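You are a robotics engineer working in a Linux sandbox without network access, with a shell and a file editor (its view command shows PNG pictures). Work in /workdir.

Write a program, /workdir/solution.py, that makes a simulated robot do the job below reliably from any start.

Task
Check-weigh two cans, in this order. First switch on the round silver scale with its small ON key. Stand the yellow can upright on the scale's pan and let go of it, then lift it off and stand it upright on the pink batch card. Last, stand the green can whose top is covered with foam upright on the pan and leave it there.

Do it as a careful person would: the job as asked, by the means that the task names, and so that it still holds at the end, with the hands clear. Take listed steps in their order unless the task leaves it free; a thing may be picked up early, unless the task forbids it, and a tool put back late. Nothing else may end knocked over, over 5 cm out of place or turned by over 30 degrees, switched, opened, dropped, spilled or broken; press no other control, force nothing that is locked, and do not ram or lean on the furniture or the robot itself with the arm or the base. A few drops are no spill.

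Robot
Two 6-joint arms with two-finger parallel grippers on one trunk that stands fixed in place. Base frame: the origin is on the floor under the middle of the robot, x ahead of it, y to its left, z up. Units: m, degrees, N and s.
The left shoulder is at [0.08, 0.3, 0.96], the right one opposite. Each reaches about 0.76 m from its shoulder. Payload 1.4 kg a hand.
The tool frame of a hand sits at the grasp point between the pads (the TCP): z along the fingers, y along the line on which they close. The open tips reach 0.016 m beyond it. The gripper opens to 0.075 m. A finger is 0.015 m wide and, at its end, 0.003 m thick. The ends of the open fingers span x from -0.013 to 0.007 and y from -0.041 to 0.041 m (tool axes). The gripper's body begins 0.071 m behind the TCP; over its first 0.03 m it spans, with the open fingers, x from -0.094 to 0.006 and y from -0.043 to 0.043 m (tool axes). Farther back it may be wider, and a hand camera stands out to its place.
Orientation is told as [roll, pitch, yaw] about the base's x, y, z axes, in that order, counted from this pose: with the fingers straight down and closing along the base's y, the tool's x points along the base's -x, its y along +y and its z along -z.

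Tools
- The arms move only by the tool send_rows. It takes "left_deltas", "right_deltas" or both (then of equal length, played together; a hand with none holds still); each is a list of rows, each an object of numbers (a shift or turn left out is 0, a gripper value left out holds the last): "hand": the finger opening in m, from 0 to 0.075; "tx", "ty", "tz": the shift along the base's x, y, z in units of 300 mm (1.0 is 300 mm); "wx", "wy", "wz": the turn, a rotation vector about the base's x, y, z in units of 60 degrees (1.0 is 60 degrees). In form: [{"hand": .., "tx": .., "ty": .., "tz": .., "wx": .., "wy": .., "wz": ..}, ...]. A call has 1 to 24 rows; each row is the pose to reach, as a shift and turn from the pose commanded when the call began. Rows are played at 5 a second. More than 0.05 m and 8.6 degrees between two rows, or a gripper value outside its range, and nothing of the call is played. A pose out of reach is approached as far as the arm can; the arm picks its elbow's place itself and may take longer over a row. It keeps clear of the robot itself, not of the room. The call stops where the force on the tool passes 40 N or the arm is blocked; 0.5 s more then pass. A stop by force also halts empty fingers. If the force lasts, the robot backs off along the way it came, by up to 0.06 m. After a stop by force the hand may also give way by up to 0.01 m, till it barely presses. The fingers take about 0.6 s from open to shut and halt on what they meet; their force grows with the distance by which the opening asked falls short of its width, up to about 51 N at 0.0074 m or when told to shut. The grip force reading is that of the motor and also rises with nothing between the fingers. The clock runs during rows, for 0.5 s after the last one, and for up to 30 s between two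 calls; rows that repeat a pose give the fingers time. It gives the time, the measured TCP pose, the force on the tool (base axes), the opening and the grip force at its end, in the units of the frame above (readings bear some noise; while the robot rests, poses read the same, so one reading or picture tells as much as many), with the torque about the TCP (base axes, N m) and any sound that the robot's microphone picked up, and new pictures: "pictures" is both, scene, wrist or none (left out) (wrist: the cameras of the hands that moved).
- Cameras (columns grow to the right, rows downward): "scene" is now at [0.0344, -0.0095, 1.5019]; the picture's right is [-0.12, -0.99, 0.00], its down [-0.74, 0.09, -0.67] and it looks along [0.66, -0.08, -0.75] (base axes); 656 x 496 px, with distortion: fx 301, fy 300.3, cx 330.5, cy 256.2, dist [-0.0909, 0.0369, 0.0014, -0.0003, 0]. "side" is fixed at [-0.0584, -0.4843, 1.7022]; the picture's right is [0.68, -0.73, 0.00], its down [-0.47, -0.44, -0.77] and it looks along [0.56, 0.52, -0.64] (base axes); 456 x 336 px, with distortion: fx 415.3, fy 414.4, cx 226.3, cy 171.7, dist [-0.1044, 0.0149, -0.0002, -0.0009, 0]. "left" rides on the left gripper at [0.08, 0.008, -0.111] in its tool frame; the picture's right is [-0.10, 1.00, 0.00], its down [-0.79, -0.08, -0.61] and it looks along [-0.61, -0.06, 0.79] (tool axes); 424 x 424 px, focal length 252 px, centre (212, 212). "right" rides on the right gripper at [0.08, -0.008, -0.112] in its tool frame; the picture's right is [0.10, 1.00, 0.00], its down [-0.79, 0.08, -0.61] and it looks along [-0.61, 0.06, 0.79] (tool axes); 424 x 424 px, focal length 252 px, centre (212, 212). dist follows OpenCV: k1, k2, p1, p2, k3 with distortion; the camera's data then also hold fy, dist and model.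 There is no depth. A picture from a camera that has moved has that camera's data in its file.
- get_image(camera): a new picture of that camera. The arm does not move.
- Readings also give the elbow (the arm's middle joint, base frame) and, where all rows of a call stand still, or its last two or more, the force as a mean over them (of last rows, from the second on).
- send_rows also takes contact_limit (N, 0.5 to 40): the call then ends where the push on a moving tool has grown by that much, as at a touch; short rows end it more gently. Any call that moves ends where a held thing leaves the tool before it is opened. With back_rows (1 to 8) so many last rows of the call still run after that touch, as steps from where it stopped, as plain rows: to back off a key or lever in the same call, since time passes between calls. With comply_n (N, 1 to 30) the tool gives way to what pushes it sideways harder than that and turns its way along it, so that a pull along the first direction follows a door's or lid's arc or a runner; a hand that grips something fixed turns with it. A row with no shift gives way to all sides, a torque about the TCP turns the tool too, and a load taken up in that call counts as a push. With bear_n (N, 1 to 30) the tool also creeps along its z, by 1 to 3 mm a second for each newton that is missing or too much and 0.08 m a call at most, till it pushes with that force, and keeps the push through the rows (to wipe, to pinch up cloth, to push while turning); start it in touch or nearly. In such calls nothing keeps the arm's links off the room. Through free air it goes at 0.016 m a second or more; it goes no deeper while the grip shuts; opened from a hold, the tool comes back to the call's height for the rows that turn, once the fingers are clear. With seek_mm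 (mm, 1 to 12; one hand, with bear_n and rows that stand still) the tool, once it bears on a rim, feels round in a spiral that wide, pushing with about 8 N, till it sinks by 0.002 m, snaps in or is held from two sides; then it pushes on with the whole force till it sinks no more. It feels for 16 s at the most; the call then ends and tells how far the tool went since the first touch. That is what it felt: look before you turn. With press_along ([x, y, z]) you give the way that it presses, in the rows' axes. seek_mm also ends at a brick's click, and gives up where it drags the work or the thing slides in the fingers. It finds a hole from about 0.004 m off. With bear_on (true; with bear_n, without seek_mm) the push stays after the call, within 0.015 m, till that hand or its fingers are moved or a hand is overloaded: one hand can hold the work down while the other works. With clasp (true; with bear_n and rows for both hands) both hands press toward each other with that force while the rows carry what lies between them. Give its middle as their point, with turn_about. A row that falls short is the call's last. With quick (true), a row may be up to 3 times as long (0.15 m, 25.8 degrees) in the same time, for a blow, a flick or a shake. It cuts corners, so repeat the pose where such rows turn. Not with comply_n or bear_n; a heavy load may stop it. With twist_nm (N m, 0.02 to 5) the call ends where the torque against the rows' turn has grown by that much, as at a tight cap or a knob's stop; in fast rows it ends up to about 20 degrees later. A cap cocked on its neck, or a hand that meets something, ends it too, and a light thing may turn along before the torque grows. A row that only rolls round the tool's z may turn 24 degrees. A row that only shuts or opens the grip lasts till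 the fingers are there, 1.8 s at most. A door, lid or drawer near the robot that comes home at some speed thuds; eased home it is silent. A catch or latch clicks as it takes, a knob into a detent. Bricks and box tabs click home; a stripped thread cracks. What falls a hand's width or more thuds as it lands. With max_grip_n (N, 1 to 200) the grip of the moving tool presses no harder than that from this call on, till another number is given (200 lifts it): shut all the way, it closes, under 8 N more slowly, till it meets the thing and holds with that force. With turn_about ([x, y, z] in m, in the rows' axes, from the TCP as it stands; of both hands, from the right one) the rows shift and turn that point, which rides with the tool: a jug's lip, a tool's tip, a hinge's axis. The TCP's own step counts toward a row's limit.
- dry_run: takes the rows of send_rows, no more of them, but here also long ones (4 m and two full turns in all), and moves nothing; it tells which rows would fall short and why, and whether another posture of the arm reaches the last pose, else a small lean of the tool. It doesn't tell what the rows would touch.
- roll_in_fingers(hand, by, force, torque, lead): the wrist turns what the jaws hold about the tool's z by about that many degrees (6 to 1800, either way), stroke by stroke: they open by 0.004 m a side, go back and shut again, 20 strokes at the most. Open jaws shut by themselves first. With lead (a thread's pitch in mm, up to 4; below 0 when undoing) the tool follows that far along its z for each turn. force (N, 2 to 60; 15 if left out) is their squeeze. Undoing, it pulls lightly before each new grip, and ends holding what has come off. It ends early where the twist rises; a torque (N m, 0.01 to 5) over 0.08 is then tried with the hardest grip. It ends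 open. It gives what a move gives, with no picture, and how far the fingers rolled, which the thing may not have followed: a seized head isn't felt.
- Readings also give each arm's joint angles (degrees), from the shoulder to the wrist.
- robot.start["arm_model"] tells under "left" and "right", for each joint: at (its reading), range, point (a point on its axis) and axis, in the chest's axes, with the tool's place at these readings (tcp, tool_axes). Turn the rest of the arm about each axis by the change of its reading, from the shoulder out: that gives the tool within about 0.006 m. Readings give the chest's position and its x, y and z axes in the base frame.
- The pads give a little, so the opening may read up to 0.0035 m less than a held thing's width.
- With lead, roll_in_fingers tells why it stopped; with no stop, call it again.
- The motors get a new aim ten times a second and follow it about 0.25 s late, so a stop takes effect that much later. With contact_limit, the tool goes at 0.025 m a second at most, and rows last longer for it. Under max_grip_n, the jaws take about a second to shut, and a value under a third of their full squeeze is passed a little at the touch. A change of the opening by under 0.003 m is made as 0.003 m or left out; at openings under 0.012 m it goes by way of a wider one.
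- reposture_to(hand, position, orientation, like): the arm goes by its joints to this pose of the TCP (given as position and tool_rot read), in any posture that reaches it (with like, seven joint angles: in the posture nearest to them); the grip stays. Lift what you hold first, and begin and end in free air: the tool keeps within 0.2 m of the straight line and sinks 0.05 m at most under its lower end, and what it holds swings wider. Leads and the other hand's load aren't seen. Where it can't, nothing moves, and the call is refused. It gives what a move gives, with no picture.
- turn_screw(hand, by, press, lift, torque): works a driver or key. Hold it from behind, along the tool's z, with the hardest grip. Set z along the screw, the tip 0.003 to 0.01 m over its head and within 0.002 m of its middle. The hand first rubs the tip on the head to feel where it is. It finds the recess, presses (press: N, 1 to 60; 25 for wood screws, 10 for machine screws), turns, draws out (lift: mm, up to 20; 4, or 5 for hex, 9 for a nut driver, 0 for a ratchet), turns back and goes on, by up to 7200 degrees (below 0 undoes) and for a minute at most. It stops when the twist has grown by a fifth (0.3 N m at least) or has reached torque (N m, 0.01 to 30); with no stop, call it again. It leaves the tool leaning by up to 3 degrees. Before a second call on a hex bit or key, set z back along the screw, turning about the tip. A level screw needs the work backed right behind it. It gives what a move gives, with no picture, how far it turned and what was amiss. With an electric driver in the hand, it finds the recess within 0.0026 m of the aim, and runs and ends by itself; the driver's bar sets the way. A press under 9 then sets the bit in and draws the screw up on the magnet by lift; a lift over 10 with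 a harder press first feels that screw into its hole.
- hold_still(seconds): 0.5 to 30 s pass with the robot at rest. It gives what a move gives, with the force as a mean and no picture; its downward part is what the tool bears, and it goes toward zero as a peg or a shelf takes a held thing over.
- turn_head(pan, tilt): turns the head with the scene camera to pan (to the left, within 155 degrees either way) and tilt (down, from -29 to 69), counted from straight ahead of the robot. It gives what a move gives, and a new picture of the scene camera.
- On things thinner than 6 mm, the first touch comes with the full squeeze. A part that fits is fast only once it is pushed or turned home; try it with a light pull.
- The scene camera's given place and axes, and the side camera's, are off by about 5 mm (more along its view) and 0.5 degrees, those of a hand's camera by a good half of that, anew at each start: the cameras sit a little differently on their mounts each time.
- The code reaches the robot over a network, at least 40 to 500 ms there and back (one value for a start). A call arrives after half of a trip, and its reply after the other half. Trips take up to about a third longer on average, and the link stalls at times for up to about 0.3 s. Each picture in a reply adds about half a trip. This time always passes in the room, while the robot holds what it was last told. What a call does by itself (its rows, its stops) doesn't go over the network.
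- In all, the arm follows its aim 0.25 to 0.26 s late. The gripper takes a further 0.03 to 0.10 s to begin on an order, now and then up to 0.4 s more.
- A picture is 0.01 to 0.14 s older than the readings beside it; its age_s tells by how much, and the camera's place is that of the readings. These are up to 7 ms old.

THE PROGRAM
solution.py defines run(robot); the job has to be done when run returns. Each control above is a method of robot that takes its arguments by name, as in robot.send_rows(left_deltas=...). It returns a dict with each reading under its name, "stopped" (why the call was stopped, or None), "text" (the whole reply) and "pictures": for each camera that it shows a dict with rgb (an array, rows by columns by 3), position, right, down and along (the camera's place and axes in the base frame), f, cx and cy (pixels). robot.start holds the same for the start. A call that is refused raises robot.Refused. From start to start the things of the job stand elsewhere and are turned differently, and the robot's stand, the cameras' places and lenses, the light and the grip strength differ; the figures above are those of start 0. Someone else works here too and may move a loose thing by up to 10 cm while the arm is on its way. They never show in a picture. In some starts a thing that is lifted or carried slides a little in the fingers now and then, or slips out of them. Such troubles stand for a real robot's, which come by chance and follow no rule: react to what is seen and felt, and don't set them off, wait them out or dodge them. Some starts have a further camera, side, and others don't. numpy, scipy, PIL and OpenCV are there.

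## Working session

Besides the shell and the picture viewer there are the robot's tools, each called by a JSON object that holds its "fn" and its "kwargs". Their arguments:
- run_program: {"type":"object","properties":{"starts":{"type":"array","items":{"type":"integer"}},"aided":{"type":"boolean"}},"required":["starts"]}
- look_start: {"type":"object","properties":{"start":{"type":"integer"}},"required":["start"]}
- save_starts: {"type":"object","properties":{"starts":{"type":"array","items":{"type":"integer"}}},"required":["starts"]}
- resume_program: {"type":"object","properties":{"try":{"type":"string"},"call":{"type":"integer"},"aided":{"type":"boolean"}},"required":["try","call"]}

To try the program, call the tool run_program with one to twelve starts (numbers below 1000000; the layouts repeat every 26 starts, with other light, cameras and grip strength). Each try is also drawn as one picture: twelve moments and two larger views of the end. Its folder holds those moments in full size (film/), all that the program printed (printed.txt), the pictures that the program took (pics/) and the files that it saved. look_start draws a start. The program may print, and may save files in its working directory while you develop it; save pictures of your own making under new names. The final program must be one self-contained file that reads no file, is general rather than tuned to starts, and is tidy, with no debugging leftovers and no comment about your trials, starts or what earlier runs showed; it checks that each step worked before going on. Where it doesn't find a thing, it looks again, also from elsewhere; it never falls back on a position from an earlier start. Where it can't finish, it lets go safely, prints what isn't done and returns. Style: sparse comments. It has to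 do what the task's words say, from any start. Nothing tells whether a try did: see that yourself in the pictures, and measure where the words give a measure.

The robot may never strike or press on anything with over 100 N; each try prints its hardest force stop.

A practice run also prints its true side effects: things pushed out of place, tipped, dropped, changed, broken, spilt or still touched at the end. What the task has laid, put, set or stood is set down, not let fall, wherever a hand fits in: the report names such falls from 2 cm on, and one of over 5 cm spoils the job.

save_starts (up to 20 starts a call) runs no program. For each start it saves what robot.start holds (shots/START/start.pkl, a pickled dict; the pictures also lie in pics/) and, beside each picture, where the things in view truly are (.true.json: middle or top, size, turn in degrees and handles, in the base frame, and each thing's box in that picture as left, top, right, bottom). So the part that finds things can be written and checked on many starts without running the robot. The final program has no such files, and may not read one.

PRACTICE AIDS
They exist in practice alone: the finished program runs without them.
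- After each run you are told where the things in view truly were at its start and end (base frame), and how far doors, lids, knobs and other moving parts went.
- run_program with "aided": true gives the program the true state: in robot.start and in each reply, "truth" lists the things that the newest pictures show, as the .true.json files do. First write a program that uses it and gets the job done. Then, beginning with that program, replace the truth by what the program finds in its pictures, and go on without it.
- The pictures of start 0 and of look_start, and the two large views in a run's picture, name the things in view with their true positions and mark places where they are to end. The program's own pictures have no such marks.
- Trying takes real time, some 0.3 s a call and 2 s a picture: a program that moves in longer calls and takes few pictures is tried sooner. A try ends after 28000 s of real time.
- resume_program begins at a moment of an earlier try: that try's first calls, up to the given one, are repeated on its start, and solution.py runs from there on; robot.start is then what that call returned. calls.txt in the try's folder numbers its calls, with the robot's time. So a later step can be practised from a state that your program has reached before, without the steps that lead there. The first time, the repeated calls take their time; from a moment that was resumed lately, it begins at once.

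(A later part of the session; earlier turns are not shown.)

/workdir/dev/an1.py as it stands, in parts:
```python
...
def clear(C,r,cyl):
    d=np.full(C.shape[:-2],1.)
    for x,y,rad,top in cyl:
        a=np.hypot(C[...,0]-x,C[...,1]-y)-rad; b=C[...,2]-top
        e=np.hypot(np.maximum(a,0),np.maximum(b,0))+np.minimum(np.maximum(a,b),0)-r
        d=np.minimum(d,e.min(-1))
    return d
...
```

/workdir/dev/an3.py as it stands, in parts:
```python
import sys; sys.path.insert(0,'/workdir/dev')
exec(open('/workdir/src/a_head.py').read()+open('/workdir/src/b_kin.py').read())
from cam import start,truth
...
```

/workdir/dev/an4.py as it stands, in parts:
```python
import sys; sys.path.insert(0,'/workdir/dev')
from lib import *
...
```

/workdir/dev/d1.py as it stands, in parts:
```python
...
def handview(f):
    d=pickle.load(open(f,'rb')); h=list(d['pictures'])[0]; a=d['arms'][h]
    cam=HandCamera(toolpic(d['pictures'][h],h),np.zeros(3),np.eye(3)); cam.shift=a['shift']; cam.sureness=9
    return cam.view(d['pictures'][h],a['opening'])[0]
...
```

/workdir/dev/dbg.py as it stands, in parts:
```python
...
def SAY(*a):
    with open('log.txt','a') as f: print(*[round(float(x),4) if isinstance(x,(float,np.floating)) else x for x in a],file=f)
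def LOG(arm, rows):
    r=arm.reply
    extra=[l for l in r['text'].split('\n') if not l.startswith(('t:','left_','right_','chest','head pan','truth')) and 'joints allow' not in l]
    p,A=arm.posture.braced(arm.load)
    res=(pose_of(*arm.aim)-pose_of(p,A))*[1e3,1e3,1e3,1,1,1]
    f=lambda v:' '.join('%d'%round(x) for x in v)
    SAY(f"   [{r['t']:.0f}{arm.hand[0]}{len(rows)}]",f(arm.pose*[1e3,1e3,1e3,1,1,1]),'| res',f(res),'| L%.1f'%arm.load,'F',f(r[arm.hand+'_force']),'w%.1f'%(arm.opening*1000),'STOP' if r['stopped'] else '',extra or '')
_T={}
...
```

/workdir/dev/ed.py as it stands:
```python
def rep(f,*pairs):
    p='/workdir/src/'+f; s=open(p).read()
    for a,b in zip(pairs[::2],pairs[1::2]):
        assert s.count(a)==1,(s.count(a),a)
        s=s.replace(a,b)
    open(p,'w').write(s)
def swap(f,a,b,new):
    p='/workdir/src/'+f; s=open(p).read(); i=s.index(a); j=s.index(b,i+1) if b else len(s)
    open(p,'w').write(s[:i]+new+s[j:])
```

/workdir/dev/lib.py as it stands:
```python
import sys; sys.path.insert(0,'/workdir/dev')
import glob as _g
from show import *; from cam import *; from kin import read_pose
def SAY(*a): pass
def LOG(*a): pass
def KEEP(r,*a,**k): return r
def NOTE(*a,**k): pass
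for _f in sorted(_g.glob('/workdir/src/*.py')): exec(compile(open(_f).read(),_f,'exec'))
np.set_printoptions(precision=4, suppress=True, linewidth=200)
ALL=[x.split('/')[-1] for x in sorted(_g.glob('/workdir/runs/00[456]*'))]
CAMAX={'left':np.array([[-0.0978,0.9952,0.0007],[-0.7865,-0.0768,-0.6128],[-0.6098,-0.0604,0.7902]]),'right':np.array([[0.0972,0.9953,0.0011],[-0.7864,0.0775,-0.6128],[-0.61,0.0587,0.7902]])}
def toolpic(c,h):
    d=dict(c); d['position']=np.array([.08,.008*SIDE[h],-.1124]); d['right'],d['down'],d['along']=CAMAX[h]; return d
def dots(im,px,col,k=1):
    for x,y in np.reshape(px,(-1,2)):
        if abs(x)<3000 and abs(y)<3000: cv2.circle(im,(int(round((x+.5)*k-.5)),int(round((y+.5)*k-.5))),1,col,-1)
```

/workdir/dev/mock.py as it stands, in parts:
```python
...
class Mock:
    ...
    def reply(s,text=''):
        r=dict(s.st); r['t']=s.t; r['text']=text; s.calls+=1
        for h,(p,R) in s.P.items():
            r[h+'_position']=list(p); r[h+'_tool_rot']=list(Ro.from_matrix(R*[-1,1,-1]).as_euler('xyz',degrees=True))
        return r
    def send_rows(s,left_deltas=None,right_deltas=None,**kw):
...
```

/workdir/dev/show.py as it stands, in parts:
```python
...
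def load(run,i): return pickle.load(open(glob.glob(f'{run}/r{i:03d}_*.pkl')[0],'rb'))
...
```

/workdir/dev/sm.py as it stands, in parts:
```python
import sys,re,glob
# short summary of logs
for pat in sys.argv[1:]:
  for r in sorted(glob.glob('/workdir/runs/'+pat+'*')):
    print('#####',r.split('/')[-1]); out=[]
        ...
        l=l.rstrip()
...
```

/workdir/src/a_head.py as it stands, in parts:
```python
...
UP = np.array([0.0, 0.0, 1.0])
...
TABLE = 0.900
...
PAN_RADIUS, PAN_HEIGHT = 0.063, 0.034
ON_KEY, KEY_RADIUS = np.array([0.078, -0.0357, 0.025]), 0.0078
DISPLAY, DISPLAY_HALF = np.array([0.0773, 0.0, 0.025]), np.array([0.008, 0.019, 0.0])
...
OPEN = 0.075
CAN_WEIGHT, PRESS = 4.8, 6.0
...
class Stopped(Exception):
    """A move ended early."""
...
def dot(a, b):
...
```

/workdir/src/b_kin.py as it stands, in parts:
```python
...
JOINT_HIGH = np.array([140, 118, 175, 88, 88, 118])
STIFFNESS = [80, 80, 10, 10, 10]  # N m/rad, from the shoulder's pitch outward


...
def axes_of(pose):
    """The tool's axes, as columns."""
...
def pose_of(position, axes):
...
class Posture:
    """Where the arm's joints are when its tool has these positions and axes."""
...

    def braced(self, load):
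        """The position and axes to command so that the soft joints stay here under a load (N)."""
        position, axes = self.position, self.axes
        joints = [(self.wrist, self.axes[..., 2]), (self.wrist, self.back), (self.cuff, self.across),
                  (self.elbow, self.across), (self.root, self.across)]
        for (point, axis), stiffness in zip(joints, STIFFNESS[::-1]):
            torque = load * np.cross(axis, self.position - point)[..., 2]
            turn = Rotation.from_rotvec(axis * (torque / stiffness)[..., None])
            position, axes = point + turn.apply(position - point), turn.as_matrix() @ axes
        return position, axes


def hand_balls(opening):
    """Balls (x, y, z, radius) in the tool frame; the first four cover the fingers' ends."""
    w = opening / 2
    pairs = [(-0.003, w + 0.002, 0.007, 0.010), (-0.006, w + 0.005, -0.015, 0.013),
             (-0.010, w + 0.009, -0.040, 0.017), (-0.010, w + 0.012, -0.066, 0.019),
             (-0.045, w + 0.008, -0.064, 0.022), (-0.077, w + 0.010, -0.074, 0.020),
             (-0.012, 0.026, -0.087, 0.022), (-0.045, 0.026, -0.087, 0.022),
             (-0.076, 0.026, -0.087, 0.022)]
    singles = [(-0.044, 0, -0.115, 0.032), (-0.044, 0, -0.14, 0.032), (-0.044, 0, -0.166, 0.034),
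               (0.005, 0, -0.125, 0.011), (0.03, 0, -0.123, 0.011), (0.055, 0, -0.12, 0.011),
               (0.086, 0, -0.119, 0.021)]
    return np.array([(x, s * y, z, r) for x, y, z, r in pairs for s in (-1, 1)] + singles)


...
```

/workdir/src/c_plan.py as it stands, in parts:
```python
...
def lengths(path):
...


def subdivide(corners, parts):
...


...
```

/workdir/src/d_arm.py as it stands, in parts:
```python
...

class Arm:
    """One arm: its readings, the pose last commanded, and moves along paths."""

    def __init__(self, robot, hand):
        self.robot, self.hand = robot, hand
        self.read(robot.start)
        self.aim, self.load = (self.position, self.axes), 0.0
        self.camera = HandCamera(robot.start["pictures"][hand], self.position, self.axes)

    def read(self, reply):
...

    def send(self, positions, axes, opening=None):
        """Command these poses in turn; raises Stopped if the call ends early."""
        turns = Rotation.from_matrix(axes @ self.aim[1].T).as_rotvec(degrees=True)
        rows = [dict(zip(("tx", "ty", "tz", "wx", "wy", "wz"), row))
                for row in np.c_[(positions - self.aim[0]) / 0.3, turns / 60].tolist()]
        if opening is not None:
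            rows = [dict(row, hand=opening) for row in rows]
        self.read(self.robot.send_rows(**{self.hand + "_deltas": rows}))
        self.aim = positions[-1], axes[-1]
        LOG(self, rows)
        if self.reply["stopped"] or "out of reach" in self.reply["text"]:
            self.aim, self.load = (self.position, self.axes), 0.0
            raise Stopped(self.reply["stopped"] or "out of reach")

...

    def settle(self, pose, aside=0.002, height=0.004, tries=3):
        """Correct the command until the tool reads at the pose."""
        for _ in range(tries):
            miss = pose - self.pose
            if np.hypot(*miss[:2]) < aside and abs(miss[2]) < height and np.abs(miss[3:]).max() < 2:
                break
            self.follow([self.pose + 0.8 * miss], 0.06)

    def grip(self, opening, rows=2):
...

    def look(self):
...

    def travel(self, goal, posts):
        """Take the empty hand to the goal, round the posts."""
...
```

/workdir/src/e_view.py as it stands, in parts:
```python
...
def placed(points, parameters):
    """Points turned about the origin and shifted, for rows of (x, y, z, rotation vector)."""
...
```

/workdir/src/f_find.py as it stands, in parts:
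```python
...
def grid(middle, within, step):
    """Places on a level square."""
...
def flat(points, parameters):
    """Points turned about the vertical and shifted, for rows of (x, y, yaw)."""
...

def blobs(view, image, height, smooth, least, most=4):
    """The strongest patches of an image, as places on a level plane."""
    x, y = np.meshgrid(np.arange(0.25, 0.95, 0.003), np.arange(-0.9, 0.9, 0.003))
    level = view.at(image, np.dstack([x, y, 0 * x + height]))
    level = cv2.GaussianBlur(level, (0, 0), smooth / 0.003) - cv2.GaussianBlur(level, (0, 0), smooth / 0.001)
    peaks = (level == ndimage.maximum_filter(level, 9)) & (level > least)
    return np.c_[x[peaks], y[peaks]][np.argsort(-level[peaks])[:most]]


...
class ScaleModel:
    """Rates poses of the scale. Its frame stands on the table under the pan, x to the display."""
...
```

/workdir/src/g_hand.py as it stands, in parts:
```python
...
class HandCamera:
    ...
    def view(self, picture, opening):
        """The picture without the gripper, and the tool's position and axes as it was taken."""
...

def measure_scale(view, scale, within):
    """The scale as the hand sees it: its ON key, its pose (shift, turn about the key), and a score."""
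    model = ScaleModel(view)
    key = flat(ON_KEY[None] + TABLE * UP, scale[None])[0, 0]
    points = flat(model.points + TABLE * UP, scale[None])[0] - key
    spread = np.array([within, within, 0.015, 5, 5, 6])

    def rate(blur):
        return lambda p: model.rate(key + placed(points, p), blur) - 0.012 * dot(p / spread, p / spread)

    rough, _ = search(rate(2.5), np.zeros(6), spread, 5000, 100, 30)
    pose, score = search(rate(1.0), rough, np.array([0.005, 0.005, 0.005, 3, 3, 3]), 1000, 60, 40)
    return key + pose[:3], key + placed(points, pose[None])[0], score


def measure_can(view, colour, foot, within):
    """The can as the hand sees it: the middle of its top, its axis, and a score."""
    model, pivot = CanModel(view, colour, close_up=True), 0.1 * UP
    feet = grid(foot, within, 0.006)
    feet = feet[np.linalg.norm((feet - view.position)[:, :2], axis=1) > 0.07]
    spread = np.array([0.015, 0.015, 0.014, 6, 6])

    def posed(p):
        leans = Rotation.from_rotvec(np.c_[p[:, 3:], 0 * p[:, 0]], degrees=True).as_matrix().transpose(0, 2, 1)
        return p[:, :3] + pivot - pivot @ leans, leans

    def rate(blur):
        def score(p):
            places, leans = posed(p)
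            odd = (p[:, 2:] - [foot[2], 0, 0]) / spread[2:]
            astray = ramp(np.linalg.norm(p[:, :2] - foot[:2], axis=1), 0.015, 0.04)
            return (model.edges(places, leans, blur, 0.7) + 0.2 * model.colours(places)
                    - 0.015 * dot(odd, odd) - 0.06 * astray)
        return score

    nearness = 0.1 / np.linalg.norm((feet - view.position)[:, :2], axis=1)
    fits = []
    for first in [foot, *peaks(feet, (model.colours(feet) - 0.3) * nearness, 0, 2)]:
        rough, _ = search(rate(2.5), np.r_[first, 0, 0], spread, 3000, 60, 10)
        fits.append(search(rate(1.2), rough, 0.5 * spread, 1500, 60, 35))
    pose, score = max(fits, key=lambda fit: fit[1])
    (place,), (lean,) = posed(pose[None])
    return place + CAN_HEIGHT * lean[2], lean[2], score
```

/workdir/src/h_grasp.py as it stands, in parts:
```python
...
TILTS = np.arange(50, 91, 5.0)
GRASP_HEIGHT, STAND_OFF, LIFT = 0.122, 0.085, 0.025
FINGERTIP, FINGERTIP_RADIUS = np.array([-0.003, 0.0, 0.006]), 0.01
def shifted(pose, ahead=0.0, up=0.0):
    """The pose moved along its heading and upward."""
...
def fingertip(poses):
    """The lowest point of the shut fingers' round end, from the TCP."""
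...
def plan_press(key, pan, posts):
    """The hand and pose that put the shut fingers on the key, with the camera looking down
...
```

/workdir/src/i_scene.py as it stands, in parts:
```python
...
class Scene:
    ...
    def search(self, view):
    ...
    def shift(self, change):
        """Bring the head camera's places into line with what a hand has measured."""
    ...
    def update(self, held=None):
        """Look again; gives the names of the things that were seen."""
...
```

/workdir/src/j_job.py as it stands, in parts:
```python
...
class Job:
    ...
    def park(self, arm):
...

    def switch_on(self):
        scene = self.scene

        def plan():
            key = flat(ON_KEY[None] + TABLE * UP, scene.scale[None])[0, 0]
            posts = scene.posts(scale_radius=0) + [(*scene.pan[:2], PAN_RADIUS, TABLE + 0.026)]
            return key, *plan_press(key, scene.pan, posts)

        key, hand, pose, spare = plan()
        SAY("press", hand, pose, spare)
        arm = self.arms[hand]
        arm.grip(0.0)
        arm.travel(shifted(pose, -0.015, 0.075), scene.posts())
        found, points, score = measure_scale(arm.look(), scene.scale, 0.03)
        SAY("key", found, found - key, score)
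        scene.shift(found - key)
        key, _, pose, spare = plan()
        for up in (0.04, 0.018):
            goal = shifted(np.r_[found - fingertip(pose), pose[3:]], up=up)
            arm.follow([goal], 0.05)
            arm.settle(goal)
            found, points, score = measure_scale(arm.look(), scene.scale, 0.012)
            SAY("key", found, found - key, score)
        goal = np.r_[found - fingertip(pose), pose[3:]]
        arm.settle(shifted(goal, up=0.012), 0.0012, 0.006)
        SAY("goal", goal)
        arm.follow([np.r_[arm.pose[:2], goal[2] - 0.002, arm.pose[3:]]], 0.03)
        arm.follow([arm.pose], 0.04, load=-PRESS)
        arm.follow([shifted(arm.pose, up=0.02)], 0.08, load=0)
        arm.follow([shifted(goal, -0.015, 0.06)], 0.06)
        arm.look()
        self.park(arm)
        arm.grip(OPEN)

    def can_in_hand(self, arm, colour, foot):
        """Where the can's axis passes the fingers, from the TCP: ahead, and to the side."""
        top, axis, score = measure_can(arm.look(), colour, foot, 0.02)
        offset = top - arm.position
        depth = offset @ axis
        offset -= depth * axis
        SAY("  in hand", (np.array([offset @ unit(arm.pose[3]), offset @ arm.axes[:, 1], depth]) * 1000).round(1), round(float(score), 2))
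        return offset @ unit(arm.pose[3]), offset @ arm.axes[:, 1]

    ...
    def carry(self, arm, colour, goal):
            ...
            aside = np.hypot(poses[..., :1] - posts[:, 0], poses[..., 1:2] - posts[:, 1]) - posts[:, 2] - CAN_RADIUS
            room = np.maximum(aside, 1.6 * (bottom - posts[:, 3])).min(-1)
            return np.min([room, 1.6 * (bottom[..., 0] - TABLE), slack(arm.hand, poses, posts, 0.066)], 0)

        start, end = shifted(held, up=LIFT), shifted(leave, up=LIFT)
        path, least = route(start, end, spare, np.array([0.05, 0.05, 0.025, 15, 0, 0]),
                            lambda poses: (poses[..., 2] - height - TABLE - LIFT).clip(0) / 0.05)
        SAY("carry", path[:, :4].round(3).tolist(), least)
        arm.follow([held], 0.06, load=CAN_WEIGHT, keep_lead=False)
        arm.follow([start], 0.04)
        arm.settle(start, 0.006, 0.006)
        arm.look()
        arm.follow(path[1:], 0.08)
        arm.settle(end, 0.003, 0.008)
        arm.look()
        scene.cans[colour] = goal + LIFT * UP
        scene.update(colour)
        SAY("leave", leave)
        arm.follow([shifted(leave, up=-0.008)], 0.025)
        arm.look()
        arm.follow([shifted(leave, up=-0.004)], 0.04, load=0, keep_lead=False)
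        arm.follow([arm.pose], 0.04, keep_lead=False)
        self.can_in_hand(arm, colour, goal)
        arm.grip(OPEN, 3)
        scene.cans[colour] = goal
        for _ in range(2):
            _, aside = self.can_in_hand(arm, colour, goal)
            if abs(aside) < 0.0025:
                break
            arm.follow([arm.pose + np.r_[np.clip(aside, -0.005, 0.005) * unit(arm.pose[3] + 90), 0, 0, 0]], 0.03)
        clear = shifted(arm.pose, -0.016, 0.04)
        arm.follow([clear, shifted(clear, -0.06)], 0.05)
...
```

View /workdir/pics/disp.png

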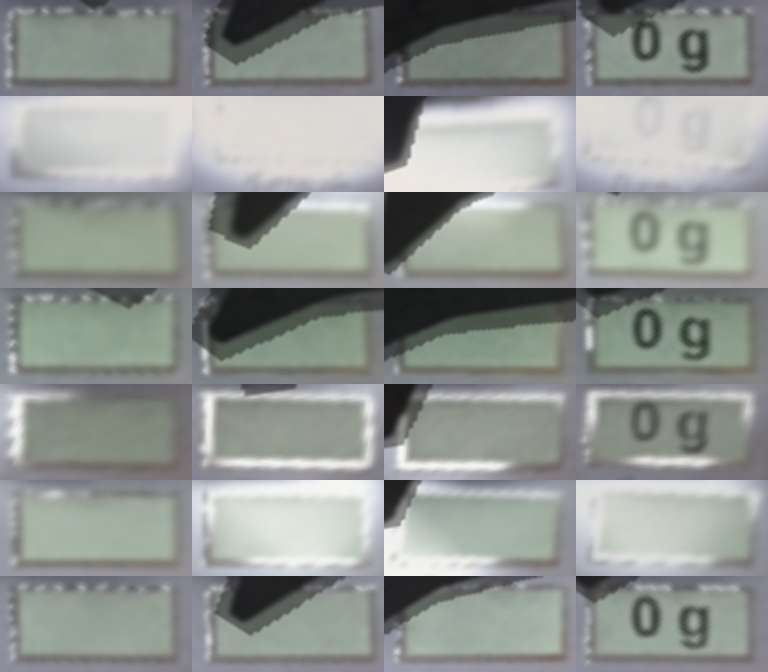

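```bash
cd /workdir/dev; cat > /tmp/edit.py <<'EOF'
import sys; sys.path.insert(0,'/workdir/dev')
from ed import *
swap('g_hand.py','def measure_scale','def measure_can','''def measure_scale(view, scale, within):
    """The scale as the hand sees it: its ON key, the ink on its display, and a score."""
    model = ScaleModel(view)

    def from_key(points):
        return flat(points - ON_KEY, scale[None] * [0, 0, 1])[0]

    key, points = on_key(scale), from_key(model.points)
    spread = np.array([within, within, 0.015, 5, 5, 6])

    def rate(blur):
        return lambda p: model.rate(key + placed(points, p), blur) - 0.012 * dot(p / spread, p / spread)

    rough, _ = search(rate(2.5), np.zeros(6), spread, 5000, 100, 30)
    pose, score = search(rate(1.0), rough, np.array([0.005, 0.005, 0.005, 3, 3, 3]), 1000, 60, 40)
    glass = from_key(grid(DISPLAY, [0.00525, 0.01425], 0.0005))
    return key + pose[:3], ink(view, (key + placed(glass, pose[None])).reshape(57, 21, 3)), score


def ink(view, glass):
    """How strongly digits stand out on the display; None where glare or a finger hides it."""
    light = cv2.GaussianBlur(view.at(view.colour[..., 0], glass), (0, 0), 0.8)
    strokes = np.percentile(cv2.morphologyEx(light, cv2.MORPH_BLACKHAT, np.ones((9, 1))), 88)
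    glare = np.median(view.at(view.rgb, glass).min(-1)) > 205 and strokes < 0.03
    return None if glare or view.at(view.clear, glass).mean() < 0.97 else strokes


''')
rep('f_find.py','def blobs(','''def on_key(scale):
    return flat(ON_KEY[None] + TABLE * UP, scale[None])[0, 0]


def blobs(''')
EOF
python3 /tmp/edit.py; cat > d2.py <<'EOF'
from d1 import *
for r in sorted(glob.glob('/workdir/runs/01[0]*'))+['/workdir/runs/009_start0']:
    log=open(r+'/log.txt').read()
    sc=np.array(re.findall(r'search scale \[(.*?)\]',log)[-1].split(),float)
    key=np.array(re.findall(r'key \[(.*?)\]',log)[-1].split(),float)
    sc[:2]+=(key-on_key(sc))[:2]
    i0=[int(f.split('/')[-1][1:4]) for f in sorted(glob.glob(r+'/r0*_*.pkl')) if 'scene' not in f][2]
    for i in range(i0,i0+4):
        v=handview(glob.glob(r+'/r%03d_*'%i)[0]); v.clear[:]=1 if i==i0+3 else v.clear
        k,pts,s=measure_scale(v,sc,0.02)
        print(r[-10:],i,round(s,2),pts if pts is None else round(float(pts),3),end='; ')
    print()
EOF
python3 d2.py
```

```text
Traceback (most recent call last):
  File "/workdir/dev/d2.py", line 10, in <module>
    k,pts,s=measure_scale(v,sc,0.02)
            ~~~~~~~~~~~~~^^^^^^^^^^^
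  File "/workdir/src/g_hand.py", line 65, in measure_scale
    return key + pose[:3], ink(view, (key + placed(glass, pose[None])).reshape(57, 21, 3)), score
                                     ~~~~~~~~~~~~~~~~~~~~~~~~~~~~~~~~~~~~~~~~~^^^^^^^^^^^
ValueError: cannot reshape array of size 3762 into shape (57,21,3)
```

```bash
cd /workdir/dev; cat > /tmp/edit.py <<'EOF'
import sys; sys.path.insert(0,'/workdir/dev')
from ed import *
rep('g_hand.py','grid(DISPLAY, [0.00525, 0.01425], 0.0005)','grid(DISPLAY, [0.0052, 0.0142], 0.0005)')
EOF
python3 /tmp/edit.py; python3 d2.py
```

```text
010_start1 5 0.98 0.007; 010_start1 6 0.97 None; 010_start1 7 0.93 None; 010_start1 8 0.89 0.419; 
010_start2 4 0.6 None; 010_start2 5 0.43 None; 010_start2 6 0.49 None; 010_start2 7 0.46 None; 
010_start3 4 0.9 0.003; 010_start3 5 0.85 None; 010_start3 6 0.82 None; 010_start3 7 0.8 0.124; 
010_start4 4 0.99 0.007; 010_start4 5 0.96 None; 010_start4 6 0.89 None; 010_start4 7 0.92 0.371; 
010_start5 4 0.94 0.005; 010_start5 5 0.93 0.007; 010_start5 6 0.87 0.01; 010_start5 7 0.85 0.201; 
010_start6 4 0.92 0.002; 010_start6 5 0.75 None; 010_start6 6 0.8 0.003; 010_start6 7 0.65 0.0; 
009_start0 4 0.97 0.004; 009_start0 5 0.93 None; 009_start0 6 0.92 0.007; 009_start0 7 0.87 0.353; 
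```

```bash
cd /workdir/dev; cat > /tmp/edit.py <<'EOF'
import sys; sys.path.insert(0,'/workdir/dev')
from ed import *
rep('b_kin.py','''STIFFNESS = [80, 80, 10, 10, 10]  # N m/rad, from the shoulder's pitch outward
''','''STIFFNESS = np.array([80, 80, 10, 10, 10])  # N m/rad, from the shoulder's pitch outward
FRICTION = np.array([0.3, 0.3, 0.1, 0, 0])  # as a share of the load on each of these joints
''')
swap('b_kin.py','    def braced(','def hand_balls','''    def braced(self, loads):
        """The positions and axes to command so that the soft joints follow this path under
        these loads (N, downward) and the friction that the loads cause."""
        rising = np.zeros((len(loads), 5))
        for i, step in enumerate(np.diff(self.angles[:, 1:], axis=0)):
            rising[i + 1] = (rising[i] - step / 0.4).clip(-1, 1)
        give = (loads[:, None] + np.abs(loads[:, None]) * FRICTION * rising) / STIFFNESS
        joints = [(self.root, self.across), (self.elbow, self.across), (self.cuff, self.across),
                  (self.wrist, self.back), (self.wrist, self.axes[..., 2])]
        position, axes = self.position, self.axes
        for (point, axis), share in reversed(list(zip(joints, give.T))):
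            lever = np.cross(axis, self.position - point)[:, 2]
            turn = Rotation.from_rotvec(axis * (lever * share)[:, None])
            position, axes = point + turn.apply(position - point), turn.as_matrix() @ axes
        return position, axes


''')
swap('d_arm.py','    def send(','    def settle(','''    def send(self, positions, axes, opening=None, **options):
        """Command these poses in turn; raises Stopped if the call ends early."""
        turns = Rotation.from_matrix(axes @ self.aim[1].T).as_rotvec(degrees=True)
        rows = [dict(zip(("tx", "ty", "tz", "wx", "wy", "wz"), row))
                for row in np.c_[(positions - self.aim[0]) / 0.3, turns / 60].tolist()]
        if opening is not None:
            rows = [dict(row, hand=opening) for row in rows]
        self.read(self.robot.send_rows(**{self.hand + "_deltas": rows}, **options))
        self.aim = positions[-1], axes[-1]
        LOG(self, rows)
        if self.reply["stopped"] or "out of reach" in self.reply["text"]:
            self.aim = self.position, self.axes
            raise Stopped(self.reply["stopped"] or "out of reach")

    def commands(self, path, loads, keep_lead):
        """Commands for a path that begins at the tool. What the command now leads the tool by
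        is either kept or faded out on the way."""
        positions, axes = Posture(self.hand, path[:, :3], axes_of(path)).braced(loads)
        share = np.linspace(1, keep_lead, len(path))[:, None]
        lead_turn = Rotation.from_matrix(self.aim[1] @ axes[0].T).as_rotvec()
        return (positions + share * (self.aim[0] - positions[0]),
                Rotation.from_rotvec(share * lead_turn) * Rotation.from_matrix(axes))

    def follow(self, corners, speed=0.15, keep_lead=True):
        """Go along the corners, bearing no load."""
        path = subdivide(np.array([self.pose, *corners]), 40)
        positions, turned = self.commands(path, np.zeros(len(path)), keep_lead)
        run = np.r_[0, np.cumsum(row_steps(positions, turned) + 1e-9)]
        count = int(np.ceil(run[-1] / (speed / 5) * 1.25))
        for chunk in np.array_split(np.arange(count), int(np.ceil(count / 23))):
            t = np.r_[np.arange(1, len(chunk) + 1) / len(chunk), 1]
            at = ((chunk[0] + len(chunk) * (t - 0.04 * np.sin(2 * np.pi * t))) / count).clip(0, 1) * run[-1]
            self.send(np.stack([np.interp(at, run, column) for column in positions.T], -1),
                      Slerp(run, turned)(at).as_matrix())

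    def stroke(self, corners, loads, keep_lead, **options):
        """Go along the corners in one call that begins and ends without a load: between two
        calls the robot takes a heavily braced arm for a blocked one."""
        corners, loads = np.array([self.pose, *corners]), np.r_[0, loads]
        parts = 120
        path = subdivide(corners, parts)
        positions, turned = self.commands(path, np.interp(np.arange(len(path)) / parts, range(len(loads)), loads),
                                          keep_lead)
        legs = row_steps(positions, turned).reshape(-1, parts).sum(1)
        counts = np.ones(len(legs), int)
        while counts.sum() < 24:
            counts[np.argmax(legs / counts)] += 1
        at = np.concatenate([parts * i + parts * np.arange(1, n + 1) // n for i, n in enumerate(counts)])
        SAY('   stroke', counts, (legs*1000).round())
        self.send(positions[at], turned[at].as_matrix(), **options)

''')
rep('d_arm.py','''class Arm:''','''def row_steps(positions, turned):
    """The size of each step from one command to the next, turns counted as lengths."""
    return np.maximum(np.linalg.norm(np.diff(positions, axis=0), axis=1),
                      0.33 * (turned[1:] * turned[:-1].inv()).magnitude())


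class Arm:''','self.aim, self.load = (self.position, self.axes), 0.0\n        self.camera','self.aim = self.position, self.axes\n        self.camera')
swap('j_job.py','    def switch_on(','    def can_in_hand','''    def switch_on(self):
        scene = self.scene

        def plan():
            posts = scene.posts(scale_radius=0) + [(*scene.pan[:2], PAN_RADIUS, TABLE + 0.026)]
            return plan_press(on_key(scene.scale), scene.pan, posts)

        hand, pose, spare = plan()
        SAY("press", hand, pose, spare)
        arm = self.arms[hand]
        arm.grip(0.0)
        arm.travel(shifted(pose, -0.015, 0.075), scene.posts())
        key, digits, score = measure_scale(arm.look(), scene.scale, 0.03)
        SAY("key", key, key - on_key(scene.scale), digits, score)
        scene.shift(key - on_key(scene.scale))
        _, pose, spare = plan()
        clicks = 0
        for _ in range(4):
            for up in (0.045, 0.028):
                goal = shifted(np.r_[key - fingertip(pose), pose[3:]], up=up)
                arm.follow([goal], 0.05)
                arm.settle(goal, height=0.008)
                key, _, score = measure_scale(arm.look(), scene.scale, 0.012)
                SAY("key", key, key - on_key(scene.scale), score)
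            goal = np.r_[key - fingertip(pose), pose[3:]]
            arm.settle(np.r_[goal[:2], arm.pose[2], goal[3:]], 0.0012, 0.008)
            SAY("goal", goal)
            touch = np.r_[arm.pose[:2], goal[2] - 0.002, arm.pose[3:]]
            arm.stroke([touch, touch, touch, shifted(touch, up=0.03)], [0, -PRESS, -PRESS, 0], True)
            clicks += arm.reply["text"].count("click")
            arm.follow([shifted(goal, -0.015, 0.075)], 0.06)
            key, digits, score = measure_scale(arm.look(), scene.scale, 0.012)
            SAY("! pressed", clicks, digits, score)
            if digits > 0.03 if digits is not None and score > 0.6 else clicks % 2:
                break
        self.park(arm)
        arm.grip(OPEN)

''')
swap('j_job.py','        arm.follow([held], 0.06, load=CAN_WEIGHT','        self.can_in_hand(arm, colour, goal)\n        arm.grip(OPEN','''        down = shifted(leave, up=-0.004)
        arm.stroke([held, *path, down, down], [CAN_WEIGHT] * (len(path) + 2) + [0], False, contact_limit=40)
        arm.follow([arm.pose], 0.04, keep_lead=False)
        scene.cans[colour] = goal
        scene.update()
        SAY("leave", leave)
''')
rep('h_grasp.py','0.122, 0.085, 0.025','0.122, 0.085, 0.03')
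EOF
python3 /tmp/edit.py; python3 - <<'EOF'
s=open('/workdir/dev/dbg.py').read()
s=s.replace("    p,A=arm.posture.braced(arm.load)\n    res=(pose_of(*arm.aim)-pose_of(p,A))","    res=(pose_of(*arm.aim)-arm.pose)").replace(",'| L%.1f'%arm.load,'F'",",'| F'")
open('/workdir/dev/dbg.py','w').write(s)
EOF
./build.sh; python3 mock.py 0 6
```

```text
Failed('no grip')
0 ok 85 55 cpu 8.5
Failed('no grip')
6 ok 86 55 cpu 8.4/workdir/solution.py:244: UserWarning: Gimbal lock detected. Setting third angle to zero since it is not possible to uniquely determine all angles.
  self.read(self.robot.send_rows(**{self.hand + "_deltas": rows}, **options))
/workdir/solution.py:300: UserWarning: Gimbal lock detected. Setting third angle to zero since it is not possible to uniquely determine all angles.
  picture = KEEP(self.robot.get_image(camera=self.hand), self.hand, arm=self)["pictures"][self.hand]
/workdir/solution.py:1130: UserWarning: Gimbal lock detected. Setting third angle to zero since it is not possible to uniquely determine all angles.
  robot.hold_still(seconds=2)
/workdir/solution.py:862: UserWarning: Gimbal lock detected. Setting third angle to zero since it is not possible to uniquely determine all angles.
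  view = View(KEEP(self.robot.get_image(camera="scene"), "scene", arms=self.arms)["pictures"]["scene"])
```

{"fn": "run_program", "kwargs": {"starts": [2,5,6], "aided": true}}

```text
start 2: the program ran to its end; ended at 268 s after 132 calls; force stops 0; side effects: foamy is still touched; picture: runs/016_start2/film.png
truly, at the start (base frame, m): pilsner can middle [0.504, 0.125, 0.978], turned 20.0 degrees; scale pan top [0.652, -0.063, 0.934], turned -90.0 degrees; batch card middle [0.645, 0.165, 0.901], turned -87.0 degrees; foamy dark ale can middle [0.486, 0.336, 0.978], turned 162.0 degrees; can tab middle [0.5, 0.135, 1.054], turned to -0.0 degrees (shut 0.0, open 85.0); can tab middle [0.491, -0.477, 1.054], turned to -0.0 degrees (shut 0.0, open 85.0); dark ale can middle [0.5, -0.473, 0.979], turned 172.0 degrees; dark ale can middle [0.501, -0.406, 0.979], turned -74.0 degrees; near outfeed clamp knob middle [0.402, -0.69, 1.007], turned to 0.0 degrees (shut 0.0, open 180.0); dark ale can middle [0.501, -0.539, 0.979], turned -98.0 degrees; can tab middle [0.508, -0.398, 1.054], turned to -0.0 degrees (shut 0.0, open 85.0); can tab middle [0.508, -0.547, 1.054], turned to -0.0 degrees (shut 0.0, open 85.0); can tab middle [0.49, -0.332, 1.054], turned to -0.0 degrees (shut 0.0, open 85.0); can tab middle [0.504, -0.595, 1.054], turned to -0.0 degrees (shut 0.0, open 85.0); dark ale can middle [0.5, -0.329, 0.979], turned 26.0 degrees; dark ale can middle [0.501, -0.606, 0.979], turned -132.0 degrees
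truly, at the end (base frame, m): pilsner can middle [0.652, 0.17, 0.981], turned 14.0 degrees; scale pan top [0.652, -0.063, 0.934], turned -90.0 degrees; batch card middle [0.645, 0.165, 0.901], turned -87.0 degrees; foamy dark ale can middle [0.676, -0.046, 1.012], turned 88.0 degrees; digital scale middle [0.666, -0.08, 0.917], turned 41.0 degrees; can tab middle [0.5, -0.117, 1.054], turned to -0.0 degrees (shut 0.0, open 85.0); dark ale can middle [0.492, -0.109, 0.978], turned 125.0 degrees; can tab middle [0.649, 0.18, 1.056], turned to -0.0 degrees (shut 0.0, open 85.0); can tab middle [0.478, -0.171, 1.054], turned to -0.0 degrees (shut 0.0, open 85.0); dark ale can middle [0.486, -0.179, 0.978], turned 5.0 degrees; can tab middle [0.491, -0.477, 1.054], turned to -0.0 degrees (shut 0.0, open 85.0); empty tray middle [0.912, -0.021, 0.979], turned -89.0 degrees; dark ale can middle [0.498, -0.25, 0.978], turned 38.0 degrees; can tab middle [0.49, -0.256, 1.054], turned to -0.0 degrees (shut 0.0, open 85.0); can tab middle [0.508, -0.398, 1.054], turned to -0.0 degrees (shut 0.0, open 85.0); can tab middle [0.508, -0.547, 1.054], turned to -0.0 degrees (shut 0.0, open 85.0)
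truly, parts that move: can tab turns from 0 (shut) to 85 (open) degrees: -0 at the start, -0 to -0 on the way, -0 at the end; can tab turns from 0 (shut) to 85 (open) degrees: -0 at the start, -0 to -0 on the way, -0 at the end; near outfeed clamp knob turns from 0 (shut) to 180 (open) degrees: 0 at the start, 0 to 0 on the way, 0 at the end; can tab turns from 0 (shut) to 85 (open) degrees: -0 at the start, -0 to -0 on the way, -0 at the end; can tab turns from 0 (shut) to 85 (open) degrees: -0 at the start, -0 to -0 on the way, -0 at the end; can tab turns from 0 (shut) to 85 (open) degrees: -0 at the start, -0 to -0 on the way, -0 at the end; can tab turns from 0 (shut) to 85 (open) degrees: -0 at the start, -0 to -0 on the way, -0 at the end; can tab turns from 0 (shut) to 85 (open) degrees: -0 at the start, -0 to -0 on the way, -0 at the end
Failed('no grip')

start 5: the program ran to its end; ended at 262 s after 117 calls; force stops 0; side effects: none; picture: runs/016_start5/film.png
truly, at the start (base frame, m): scale power key middle [0.676, -0.245, 0.924], slid to -0.0 (shut 0.0, open 0.002); pilsner can middle [0.545, 0.065, 0.978], turned 39.0 degrees; scale pan top [0.652, -0.163, 0.934], turned -90.0 degrees; batch card middle [0.685, 0.079, 0.901], turned -84.0 degrees; foamy dark ale can middle [0.659, 0.231, 0.978], turned -103.0 degrees; dark ale can middle [0.486, -0.279, 0.978], turned 5.0 degrees; dark ale can middle [0.498, -0.35, 0.978], turned 38.0 degrees; dark ale can middle [0.492, -0.209, 0.978], turned 125.0 degrees; can tab middle [0.478, -0.271, 1.054], turned to -0.0 degrees (shut 0.0, open 85.0); dark ale can middle [0.5, -0.429, 0.979], turned 26.0 degrees; can tab middle [0.49, -0.356, 1.054], turned to -0.0 degrees (shut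 0.0, open 85.0); can tab middle [0.5, -0.217, 1.054], turned to -0.0 degrees (shut 0.0, open 85.0); can tab middle [0.49, -0.432, 1.054], turned to -0.0 degrees (shut 0.0, open 85.0); dark ale can middle [0.501, -0.506, 0.979], turned -74.0 degrees; can tab middle [0.538, 0.073, 1.054], turned to -0.0 degrees (shut 0.0, open 85.0); can tab middle [0.508, -0.498, 1.054], turned to -0.0 degrees (shut 0.0, open 85.0)
truly, at the end (base frame, m): scale power key middle [0.676, -0.246, 0.924], slid to -0.0 (shut 0.0, open 0.002); pilsner can middle [0.69, 0.085, 0.981], turned 61.0 degrees; scale pan top [0.652, -0.163, 0.934], turned -90.0 degrees; batch card middle [0.685, 0.079, 0.901], turned -84.0 degrees; foamy dark ale can middle [0.652, -0.157, 1.012], turned -153.0 degrees; can tab middle [0.49, -0.432, 1.054], turned to -0.0 degrees (shut 0.0, open 85.0); can tab middle [0.49, -0.356, 1.054], turned to -0.0 degrees (shut 0.0, open 85.0); can tab middle [0.508, -0.498, 1.054], turned to -0.0 degrees (shut 0.0, open 85.0); can tab middle [0.491, -0.577, 1.054], turned to -0.0 degrees (shut 0.0, open 85.0); dark ale can middle [0.5, -0.429, 0.979], turned 26.0 degrees; dark ale can middle [0.501, -0.506, 0.979], turned -74.0 degrees; can tab middle [0.478, -0.271, 1.054], turned to -0.0 degrees (shut 0.0, open 85.0); dark ale can middle [0.498, -0.35, 0.978], turned 38.0 degrees; dark ale can middle [0.5, -0.573, 0.979], turned 172.0 degrees; can tab middle [0.508, -0.647, 1.054], turned to -0.0 degrees (shut 0.0, open 85.0); dark ale can middle [0.486, -0.279, 0.978], turned 5.0 degrees
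truly, parts that move: scale power key slides from 0 (shut) to 2 (open) mm: -0 at the start, -0 to -0 on the way, -0 at the end; can tab turns from 0 (shut) to 85 (open) degrees: -0 at the start, -0 to -0 on the way, -0 at the end; can tab turns from 0 (shut) to 85 (open) degrees: -0 at the start, -0 to -0 on the way, -0 at the end; can tab turns from 0 (shut) to 85 (open) degrees: -0 at the start, -0 to -0 on the way, -0 at the end; can tab turns from 0 (shut) to 85 (open) degrees: -0 at the start, -0 to -0 on the way, -0 at the end; can tab turns from 0 (shut) to 85 (open) degrees: -0 at the start, -0 to -0 on the way, -0 at the end; can tab turns from 0 (shut) to 85 (open) degrees: -0 at the start, -0 to -0 on the way, -0 at the end; can tab turns from 0 (shut) to 85 (open) degrees: -0 at the start, -0 to -0 on the way, -0 at the end

start 6: the program ran to its end; ended at 210 s after 96 calls; force stops 0; side effects: none; picture: runs/016_start6/film.png
truly, at the start (base frame, m): scale power key middle [0.676, -0.195, 0.924], slid to -0.0 (shut 0.0, open 0.002); pilsner can middle [0.538, 0.19, 0.978], turned -58.0 degrees; scale pan top [0.652, -0.113, 0.934], turned -90.0 degrees; batch card middle [0.697, 0.06, 0.901], turned 0.0 degrees; foamy dark ale can middle [0.645, 0.217, 0.978], turned -149.0 degrees; dark ale can middle [0.486, -0.229, 0.978], turned 5.0 degrees; dark ale can middle [0.498, -0.3, 0.978], turned 38.0 degrees; dark ale can middle [0.492, -0.159, 0.978], turned 125.0 degrees; can tab middle [0.478, -0.221, 1.054], turned to -0.0 degrees (shut 0.0, open 85.0); can tab middle [0.547, 0.196, 1.054], turned to -0.0 degrees (shut 0.0, open 85.0); dark ale can middle [0.5, -0.379, 0.979], turned 26.0 degrees; can tab middle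 [0.49, -0.306, 1.054], turned to -0.0 degrees (shut 0.0, open 85.0); can tab middle [0.5, -0.167, 1.054], turned to -0.0 degrees (shut 0.0, open 85.0); can tab middle [0.49, -0.382, 1.054], turned to -0.0 degrees (shut 0.0, open 85.0); dark ale can middle [0.501, -0.456, 0.979], turned -74.0 degrees; can tab middle [0.508, -0.448, 1.054], turned to -0.0 degrees (shut 0.0, open 85.0)
truly, at the end (base frame, m): scale power key middle [0.676, -0.195, 0.924], slid to -0.0 (shut 0.0, open 0.002); pilsner can middle [0.695, 0.061, 0.981], turned -7.0 degrees; scale pan top [0.652, -0.113, 0.934], turned -90.0 degrees; batch card middle [0.697, 0.06, 0.901], turned 0.0 degrees; foamy dark ale can middle [0.663, -0.11, 1.012], turned 174.0 degrees; can tab middle [0.491, -0.527, 1.054], turned to -0.0 degrees (shut 0.0, open 85.0); can tab middle [0.49, -0.382, 1.054], turned to -0.0 degrees (shut 0.0, open 85.0); can tab middle [0.508, -0.448, 1.054], turned to -0.0 degrees (shut 0.0, open 85.0); can tab middle [0.49, -0.306, 1.054], turned to -0.0 degrees (shut 0.0, open 85.0); dark ale can middle [0.501, -0.456, 0.979], turned -74.0 degrees; can tab middle [0.508, -0.597, 1.054], turned to -0.0 degrees (shut 0.0, open 85.0); dark ale can middle [0.5, -0.523, 0.979], turned 172.0 degrees; dark ale can middle [0.5, -0.379, 0.979], turned 26.0 degrees; dark ale can middle [0.501, -0.589, 0.979], turned -98.0 degrees; dark ale can middle [0.498, -0.3, 0.978], turned 38.0 degrees; can tab middle [0.478, -0.221, 1.054], turned to -0.0 degrees (shut 0.0, open 85.0)
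truly, parts that move: scale power key slides from 0 (shut) to 2 (open) mm: -0 at the start, -0 to -0 on the way, -0 at the end; can tab turns from 0 (shut) to 85 (open) degrees: -0 at the start, -0 to -0 on the way, -0 at the end; can tab turns from 0 (shut) to 85 (open) degrees: -0 at the start, -0 to -0 on the way, -0 at the end; can tab turns from 0 (shut) to 85 (open) degrees: -0 at the start, -0 to -0 on the way, -0 at the end; can tab turns from 0 (shut) to 85 (open) degrees: -0 at the start, -0 to -0 on the way, -0 at the end; can tab turns from 0 (shut) to 85 (open) degrees: -0 at the start, -0 to -0 on the way, -0 at the end; can tab turns from 0 (shut) to 85 (open) degrees: -0 at the start, -0 to -0 on the way, -0 at the end; can tab turns from 0 (shut) to 85 (open) degrees: -0 at the start, -0 to -0 on the way, -0 at the end
```

```bash
cd /workdir; python3 dev/sm.py 016; grep -n -A400 '== move green' runs/016_start2/log.txt | cut -c1-220 | grep -v '^[0-9]*-   pic [0-9]* [a-z]* $' | tail -75
```

```text
##### 016_start2
p0:Y 504 125 978 0; S 652 -63 934; C 645 165 901 0; G 486 336 978 0 | 
! pressed 0 None 0.5116
 | 
[53r24] 674 -158 974 35 38 -90 | res 1 1 2 0 0 0 | F -4 -2 -2 w0.0  ['heard: click']
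 | 
! pressed 1 None 0.5587
 | 
== move yellow pan left [ 0.5102 0.1269 1.022 -21.0288 85. 0. ] None 0.0281 | p15:Y 504 125 979 0 | p16:Y 663 -51 1013 2 | p18:Y 664 -54 1012 0 | 
== move yellow pan left [ 0.6757 -0.0574 1.056 -40.1345 90. 0. ] None 0.0279 | p24:Y 663 -54 1012 0 | p25:Y 659 -52 1013 2 | p27:Y 660 -54 1012 0 | 
== move yellow card left [ 0.6691 -0.0552 1.056 -40.2513 85. 0. ] None 0.0282 | p33:Y 660 -55 1012 0 | p34:Y 649 170 981 2 | p36:Y 652 170 981 0 | 
== move green pan left [ 0.4898 0.3445 1.022 5.9046 85. 0. ] None 0.0281 | p42:G 486 336 979 0 | p43:G 664 -49 1013 3 | p45:G 666 -52 1012 0 | 
== move green pan left [ 0.6728 -0.0543 1.056 -40.0333 90. 0. ] None 0.028 | p51:G 676 -46 1012 0
##### 016_start5
p0:Y 545 65 978 0; S 652 -163 934; C 685 79 901 0; G 659 231 978 0 | 
[43r24] 668 -256 981 25 36 -90 | res 1 -1 5 0 1 -1 | F -6 0 -4 w0.0  ['heard: click']
 | 
! pressed 1 0.2176 0.935
 | 
== move yellow pan right [ 0.5507 0.0782 1.022 17.6195 75. 0. ] None 0.022 | p12:Y 545 65 979 0 | p13:Y 648 -156 1012 0 | 
== move yellow card right [ 0.6525 -0.149 1.056 -40.6982 90. 0. ] None 0.0203 | p22:Y 691 83 981 1 | p24:Y 690 85 981 0 | 
== move green pan left [ 0.67 0.2452 1.022 -5.1356 70. 0. ] [ 0.6139 -0.0128 0.9 ] 0.022 | p31:G 659 231 979 0 | p32:G 612 -1 979 1 | p34:G 613 -1 978 0 | 
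== move green pan right [ 0.6168 0.0068 1.022 -6.144 75. 0. ] None 0.022 | p40:G 613 -1 979 0 | p41:G 652 -157 1012 0
##### 016_start6
p0:Y 538 190 978 0; S 652 -113 934; C 697 60 901 0; G 645 217 978 0 | 
[41r24] 671 -201 963 35 37 -79 | res 0 1 1 0 0 0 | F 12 0 3 w0.0  ['heard: click']
 | 
! pressed 1 0.0868 0.8091
 | 
== move yellow pan right [ 0.5348 0.1928 1.022 46.0611 85. 0. ] None 0.0249 | p12:Y 538 190 979 0 | p13:Y 660 -103 1013 2 | p15:Y 658 -99 1012 0 | 
== move yellow card left [ 0.6561 -0.0959 1.056 -38.5886 85. 0. ] None 0.0218 | p23:Y 694 61 981 0 | p25:Y 695 61 981 0 | 
== move green pan left [ 0.6407 0.2203 1.022 -7.8107 90. 0. ] None 0.0187 | p32:G 661 -110 1013 1 | p34:G 663 -110 1012 0
180:== move green pan left [ 0.4898  0.3445  1.022   5.9046 85.      0.    ] None 0.0281
181-left travel [ 0.405  0.336  1.022  5.905 85.     0.   ] least 0.034 2
182-   [200l12] 405 337 1026 6 85 0 | res 0 -2 -4 0 0 0 | F -1 0 2 w75.1  
184-can [0.4833 0.3387 0.9041] [-0.0645 -0.015   0.9978] 0.39 aim [ 0.4754  0.3369  1.0258  5.9338 85.0001  0.3352]
185-   [202l4] 426 330 1018 6 84 0 | res 2 0 4 0 0 0 | F -2 2 -2 w75.1  
186-   [203l2] 428 332 1024 6 85 0 | res 1 0 4 0 1 0 | F -1 0 -2 w75.1  
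188-can [0.482  0.339  0.9095] [-0.0417 -0.0103  0.9991] 0.39 aim [ 0.4769  0.3378  1.0314  5.9256 85.      0.2403]
189-   [205l5] 454 334 1034 6 86 0 | res 2 1 1 0 0 0 | F -3 0 -1 w75.1  
191-can [0.482  0.3394 0.9304] [-0.0931 -0.0203  0.9955] 0.5 aim [ 0.4706  0.337   1.034   5.942  85.0001  0.4292]
192-   [207l4] 470 337 1035 6 85 0 | res 2 1 0 0 0 0 | F -3 -2 0 w75.1  
193-   [208l4] 471 338 1035 6 85 0 | res 2 0 0 0 0 0 | F -4 -1 0 w65.0  
194-   pic 42 left foamy [486, 336, 979] 0
195-  in hand [ 1.6 -0.2 42.2] 0.53
196-beyond -0.0197 -0.0049
197-carry [[0.471, 0.338, 1.065, 6.113], [0.49, 0.297, 1.067, -1.765], [0.554, 0.134, 1.058, -20.535], [0.593, 0.027, 1.093, -32.624], [0.643, -0.052, 1.099, -46.533]] 0.0296
198-   stroke [2 2 2 6 4 4 2 2] [ 54.  35.  48. 178. 119.  91.  38.  56.]
199-   [234l24] 648 -52 1079 -46 88 2 | res -5 1 -14 0 -3 -1 | F 5 -2 1 w65.0  
200-   [236l5] 648 -52 1080 -46 88 2 | res 0 0 0 0 0 0 | F 0 0 0 w65.0  
201-   pic 43 scene foamy [664, -49, 1013] 3
202-  see yellow [0.6737 0.179  0.9   ] 0.29 None 0.0
203-  see green None 0.0 None 0.0
204-  card [  0.6371   0.1609 -79.2642] 0.3107
205-leave [  0.6431  -0.0518   1.0692 -46.5329  85.1097   0.3084]
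207-  in hand [-0.9  0.6 35.3] 0.42
208-   [238l3] 648 -52 1079 -46 88 2 | res 0 0 0 0 0 0 | F -1 1 1 w75.1  
209-   pic 45 left foamy [666, -52, 1012] 0
210-  in hand [ 6.1 -1.1 42.7] 0.44
211-   [242l14] 597 0 1111 -46 87 1 | res -2 2 8 0 1 0 | F 5 -3 0 w75.1  
213-left travel [ 0.24  0.46  1.15 35.   50.    0.  ] least 0.051 2
214-   [245l14] 413 238 1138 -5 69 1 | res -3 2 -3 1 -1 0 | F 2 0 3 w75.1  
215-   [248l13] 241 461 1150 35 50 0 | res -1 -1 0 0 0 0 | F 0 -2 -3 w75.1  
217-  see yellow [0.6624 0.1751 0.9   ] 0.74 None 0.0
218-  see green [ 0.7212 -0.0582  0.9   ] 0.6 [ 0.6728 -0.0543  0.934 ] 0.68
219-  card [ 0.6458  0.1656 94.53  ] 0.6224
220:== move green pan left [  0.6728  -0.0543   1.056  -40.0333  90.       0.    ] None 0.028
221-left travel [  0.608   0.      1.056 -40.033  90.      0.   ] least 0.031 2
222-   [252l14] 430 223 1103 -3 71 0 | res 1 -2 -2 -1 0 0 | F -1 1 0 w75.1  
223-   [255l13] 606 3 1059 -40 90 0 | res 2 -3 -3 0 0 0 | F -5 1 0 w75.1  
225-can [ 0.6584 -0.0607  0.9215] [-0.0179 -0.0185  0.9997] 0.32 aim [  0.6562  -0.063    1.053  -40.0333  90.       1.0295]
226-   [258l6] 620 -33 1056 -40 90 1 | res 1 -2 -6 0 0 0 | F 0 0 2 w75.1  
228-can [ 0.6307 -0.0231  0.9545] [-0.0116 -0.0616  0.998 ] 0.4 aim [  0.6293  -0.0306   1.068  -40.0333  90.       2.1902]
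229-   [260l4] 616 -21 1056 -40 89 2 | res -2 2 6 0 0 0 | F 4 -2 -1 w75.1  
230-   [261l3] 614 -17 1067 -40 90 2 | res -2 2 5 0 0 0 | F 5 -2 1 w75.1  
232-can [ 0.6319 -0.0132  0.9377] [-0.065  -0.005   0.9979] 0.39 aim [  0.624   -0.0138   1.0594 -40.0333  90.       1.8301]
233-   [262l3] 619 -11 1069 -40 90 2 | res 3 -1 -4 0 0 0 | F -4 2 0 w75.1  
234-   [263l2] 624 -13 1059 -40 90 2 | res 2 -1 -2 0 0 0 | F -4 2 0 w75.1  
235-   [265l4] 623 -14 1059 -41 90 2 | res 3 1 -3 1 0 0 | F -4 2 -1 w0.0  
236-   pic 51 left foamy [676, -46, 1012] 0
237-  in hand [ 2.3 -7.5 30.3] 0.33
239-  see yellow [0.6674 0.1712 0.9   ] 0.56 None 0.0
240-  see green [ 0.7301 -0.0545  0.9   ] 0.56 [ 0.6825 -0.0487  0.934 ] 0.66
241-  card None 0.0
```

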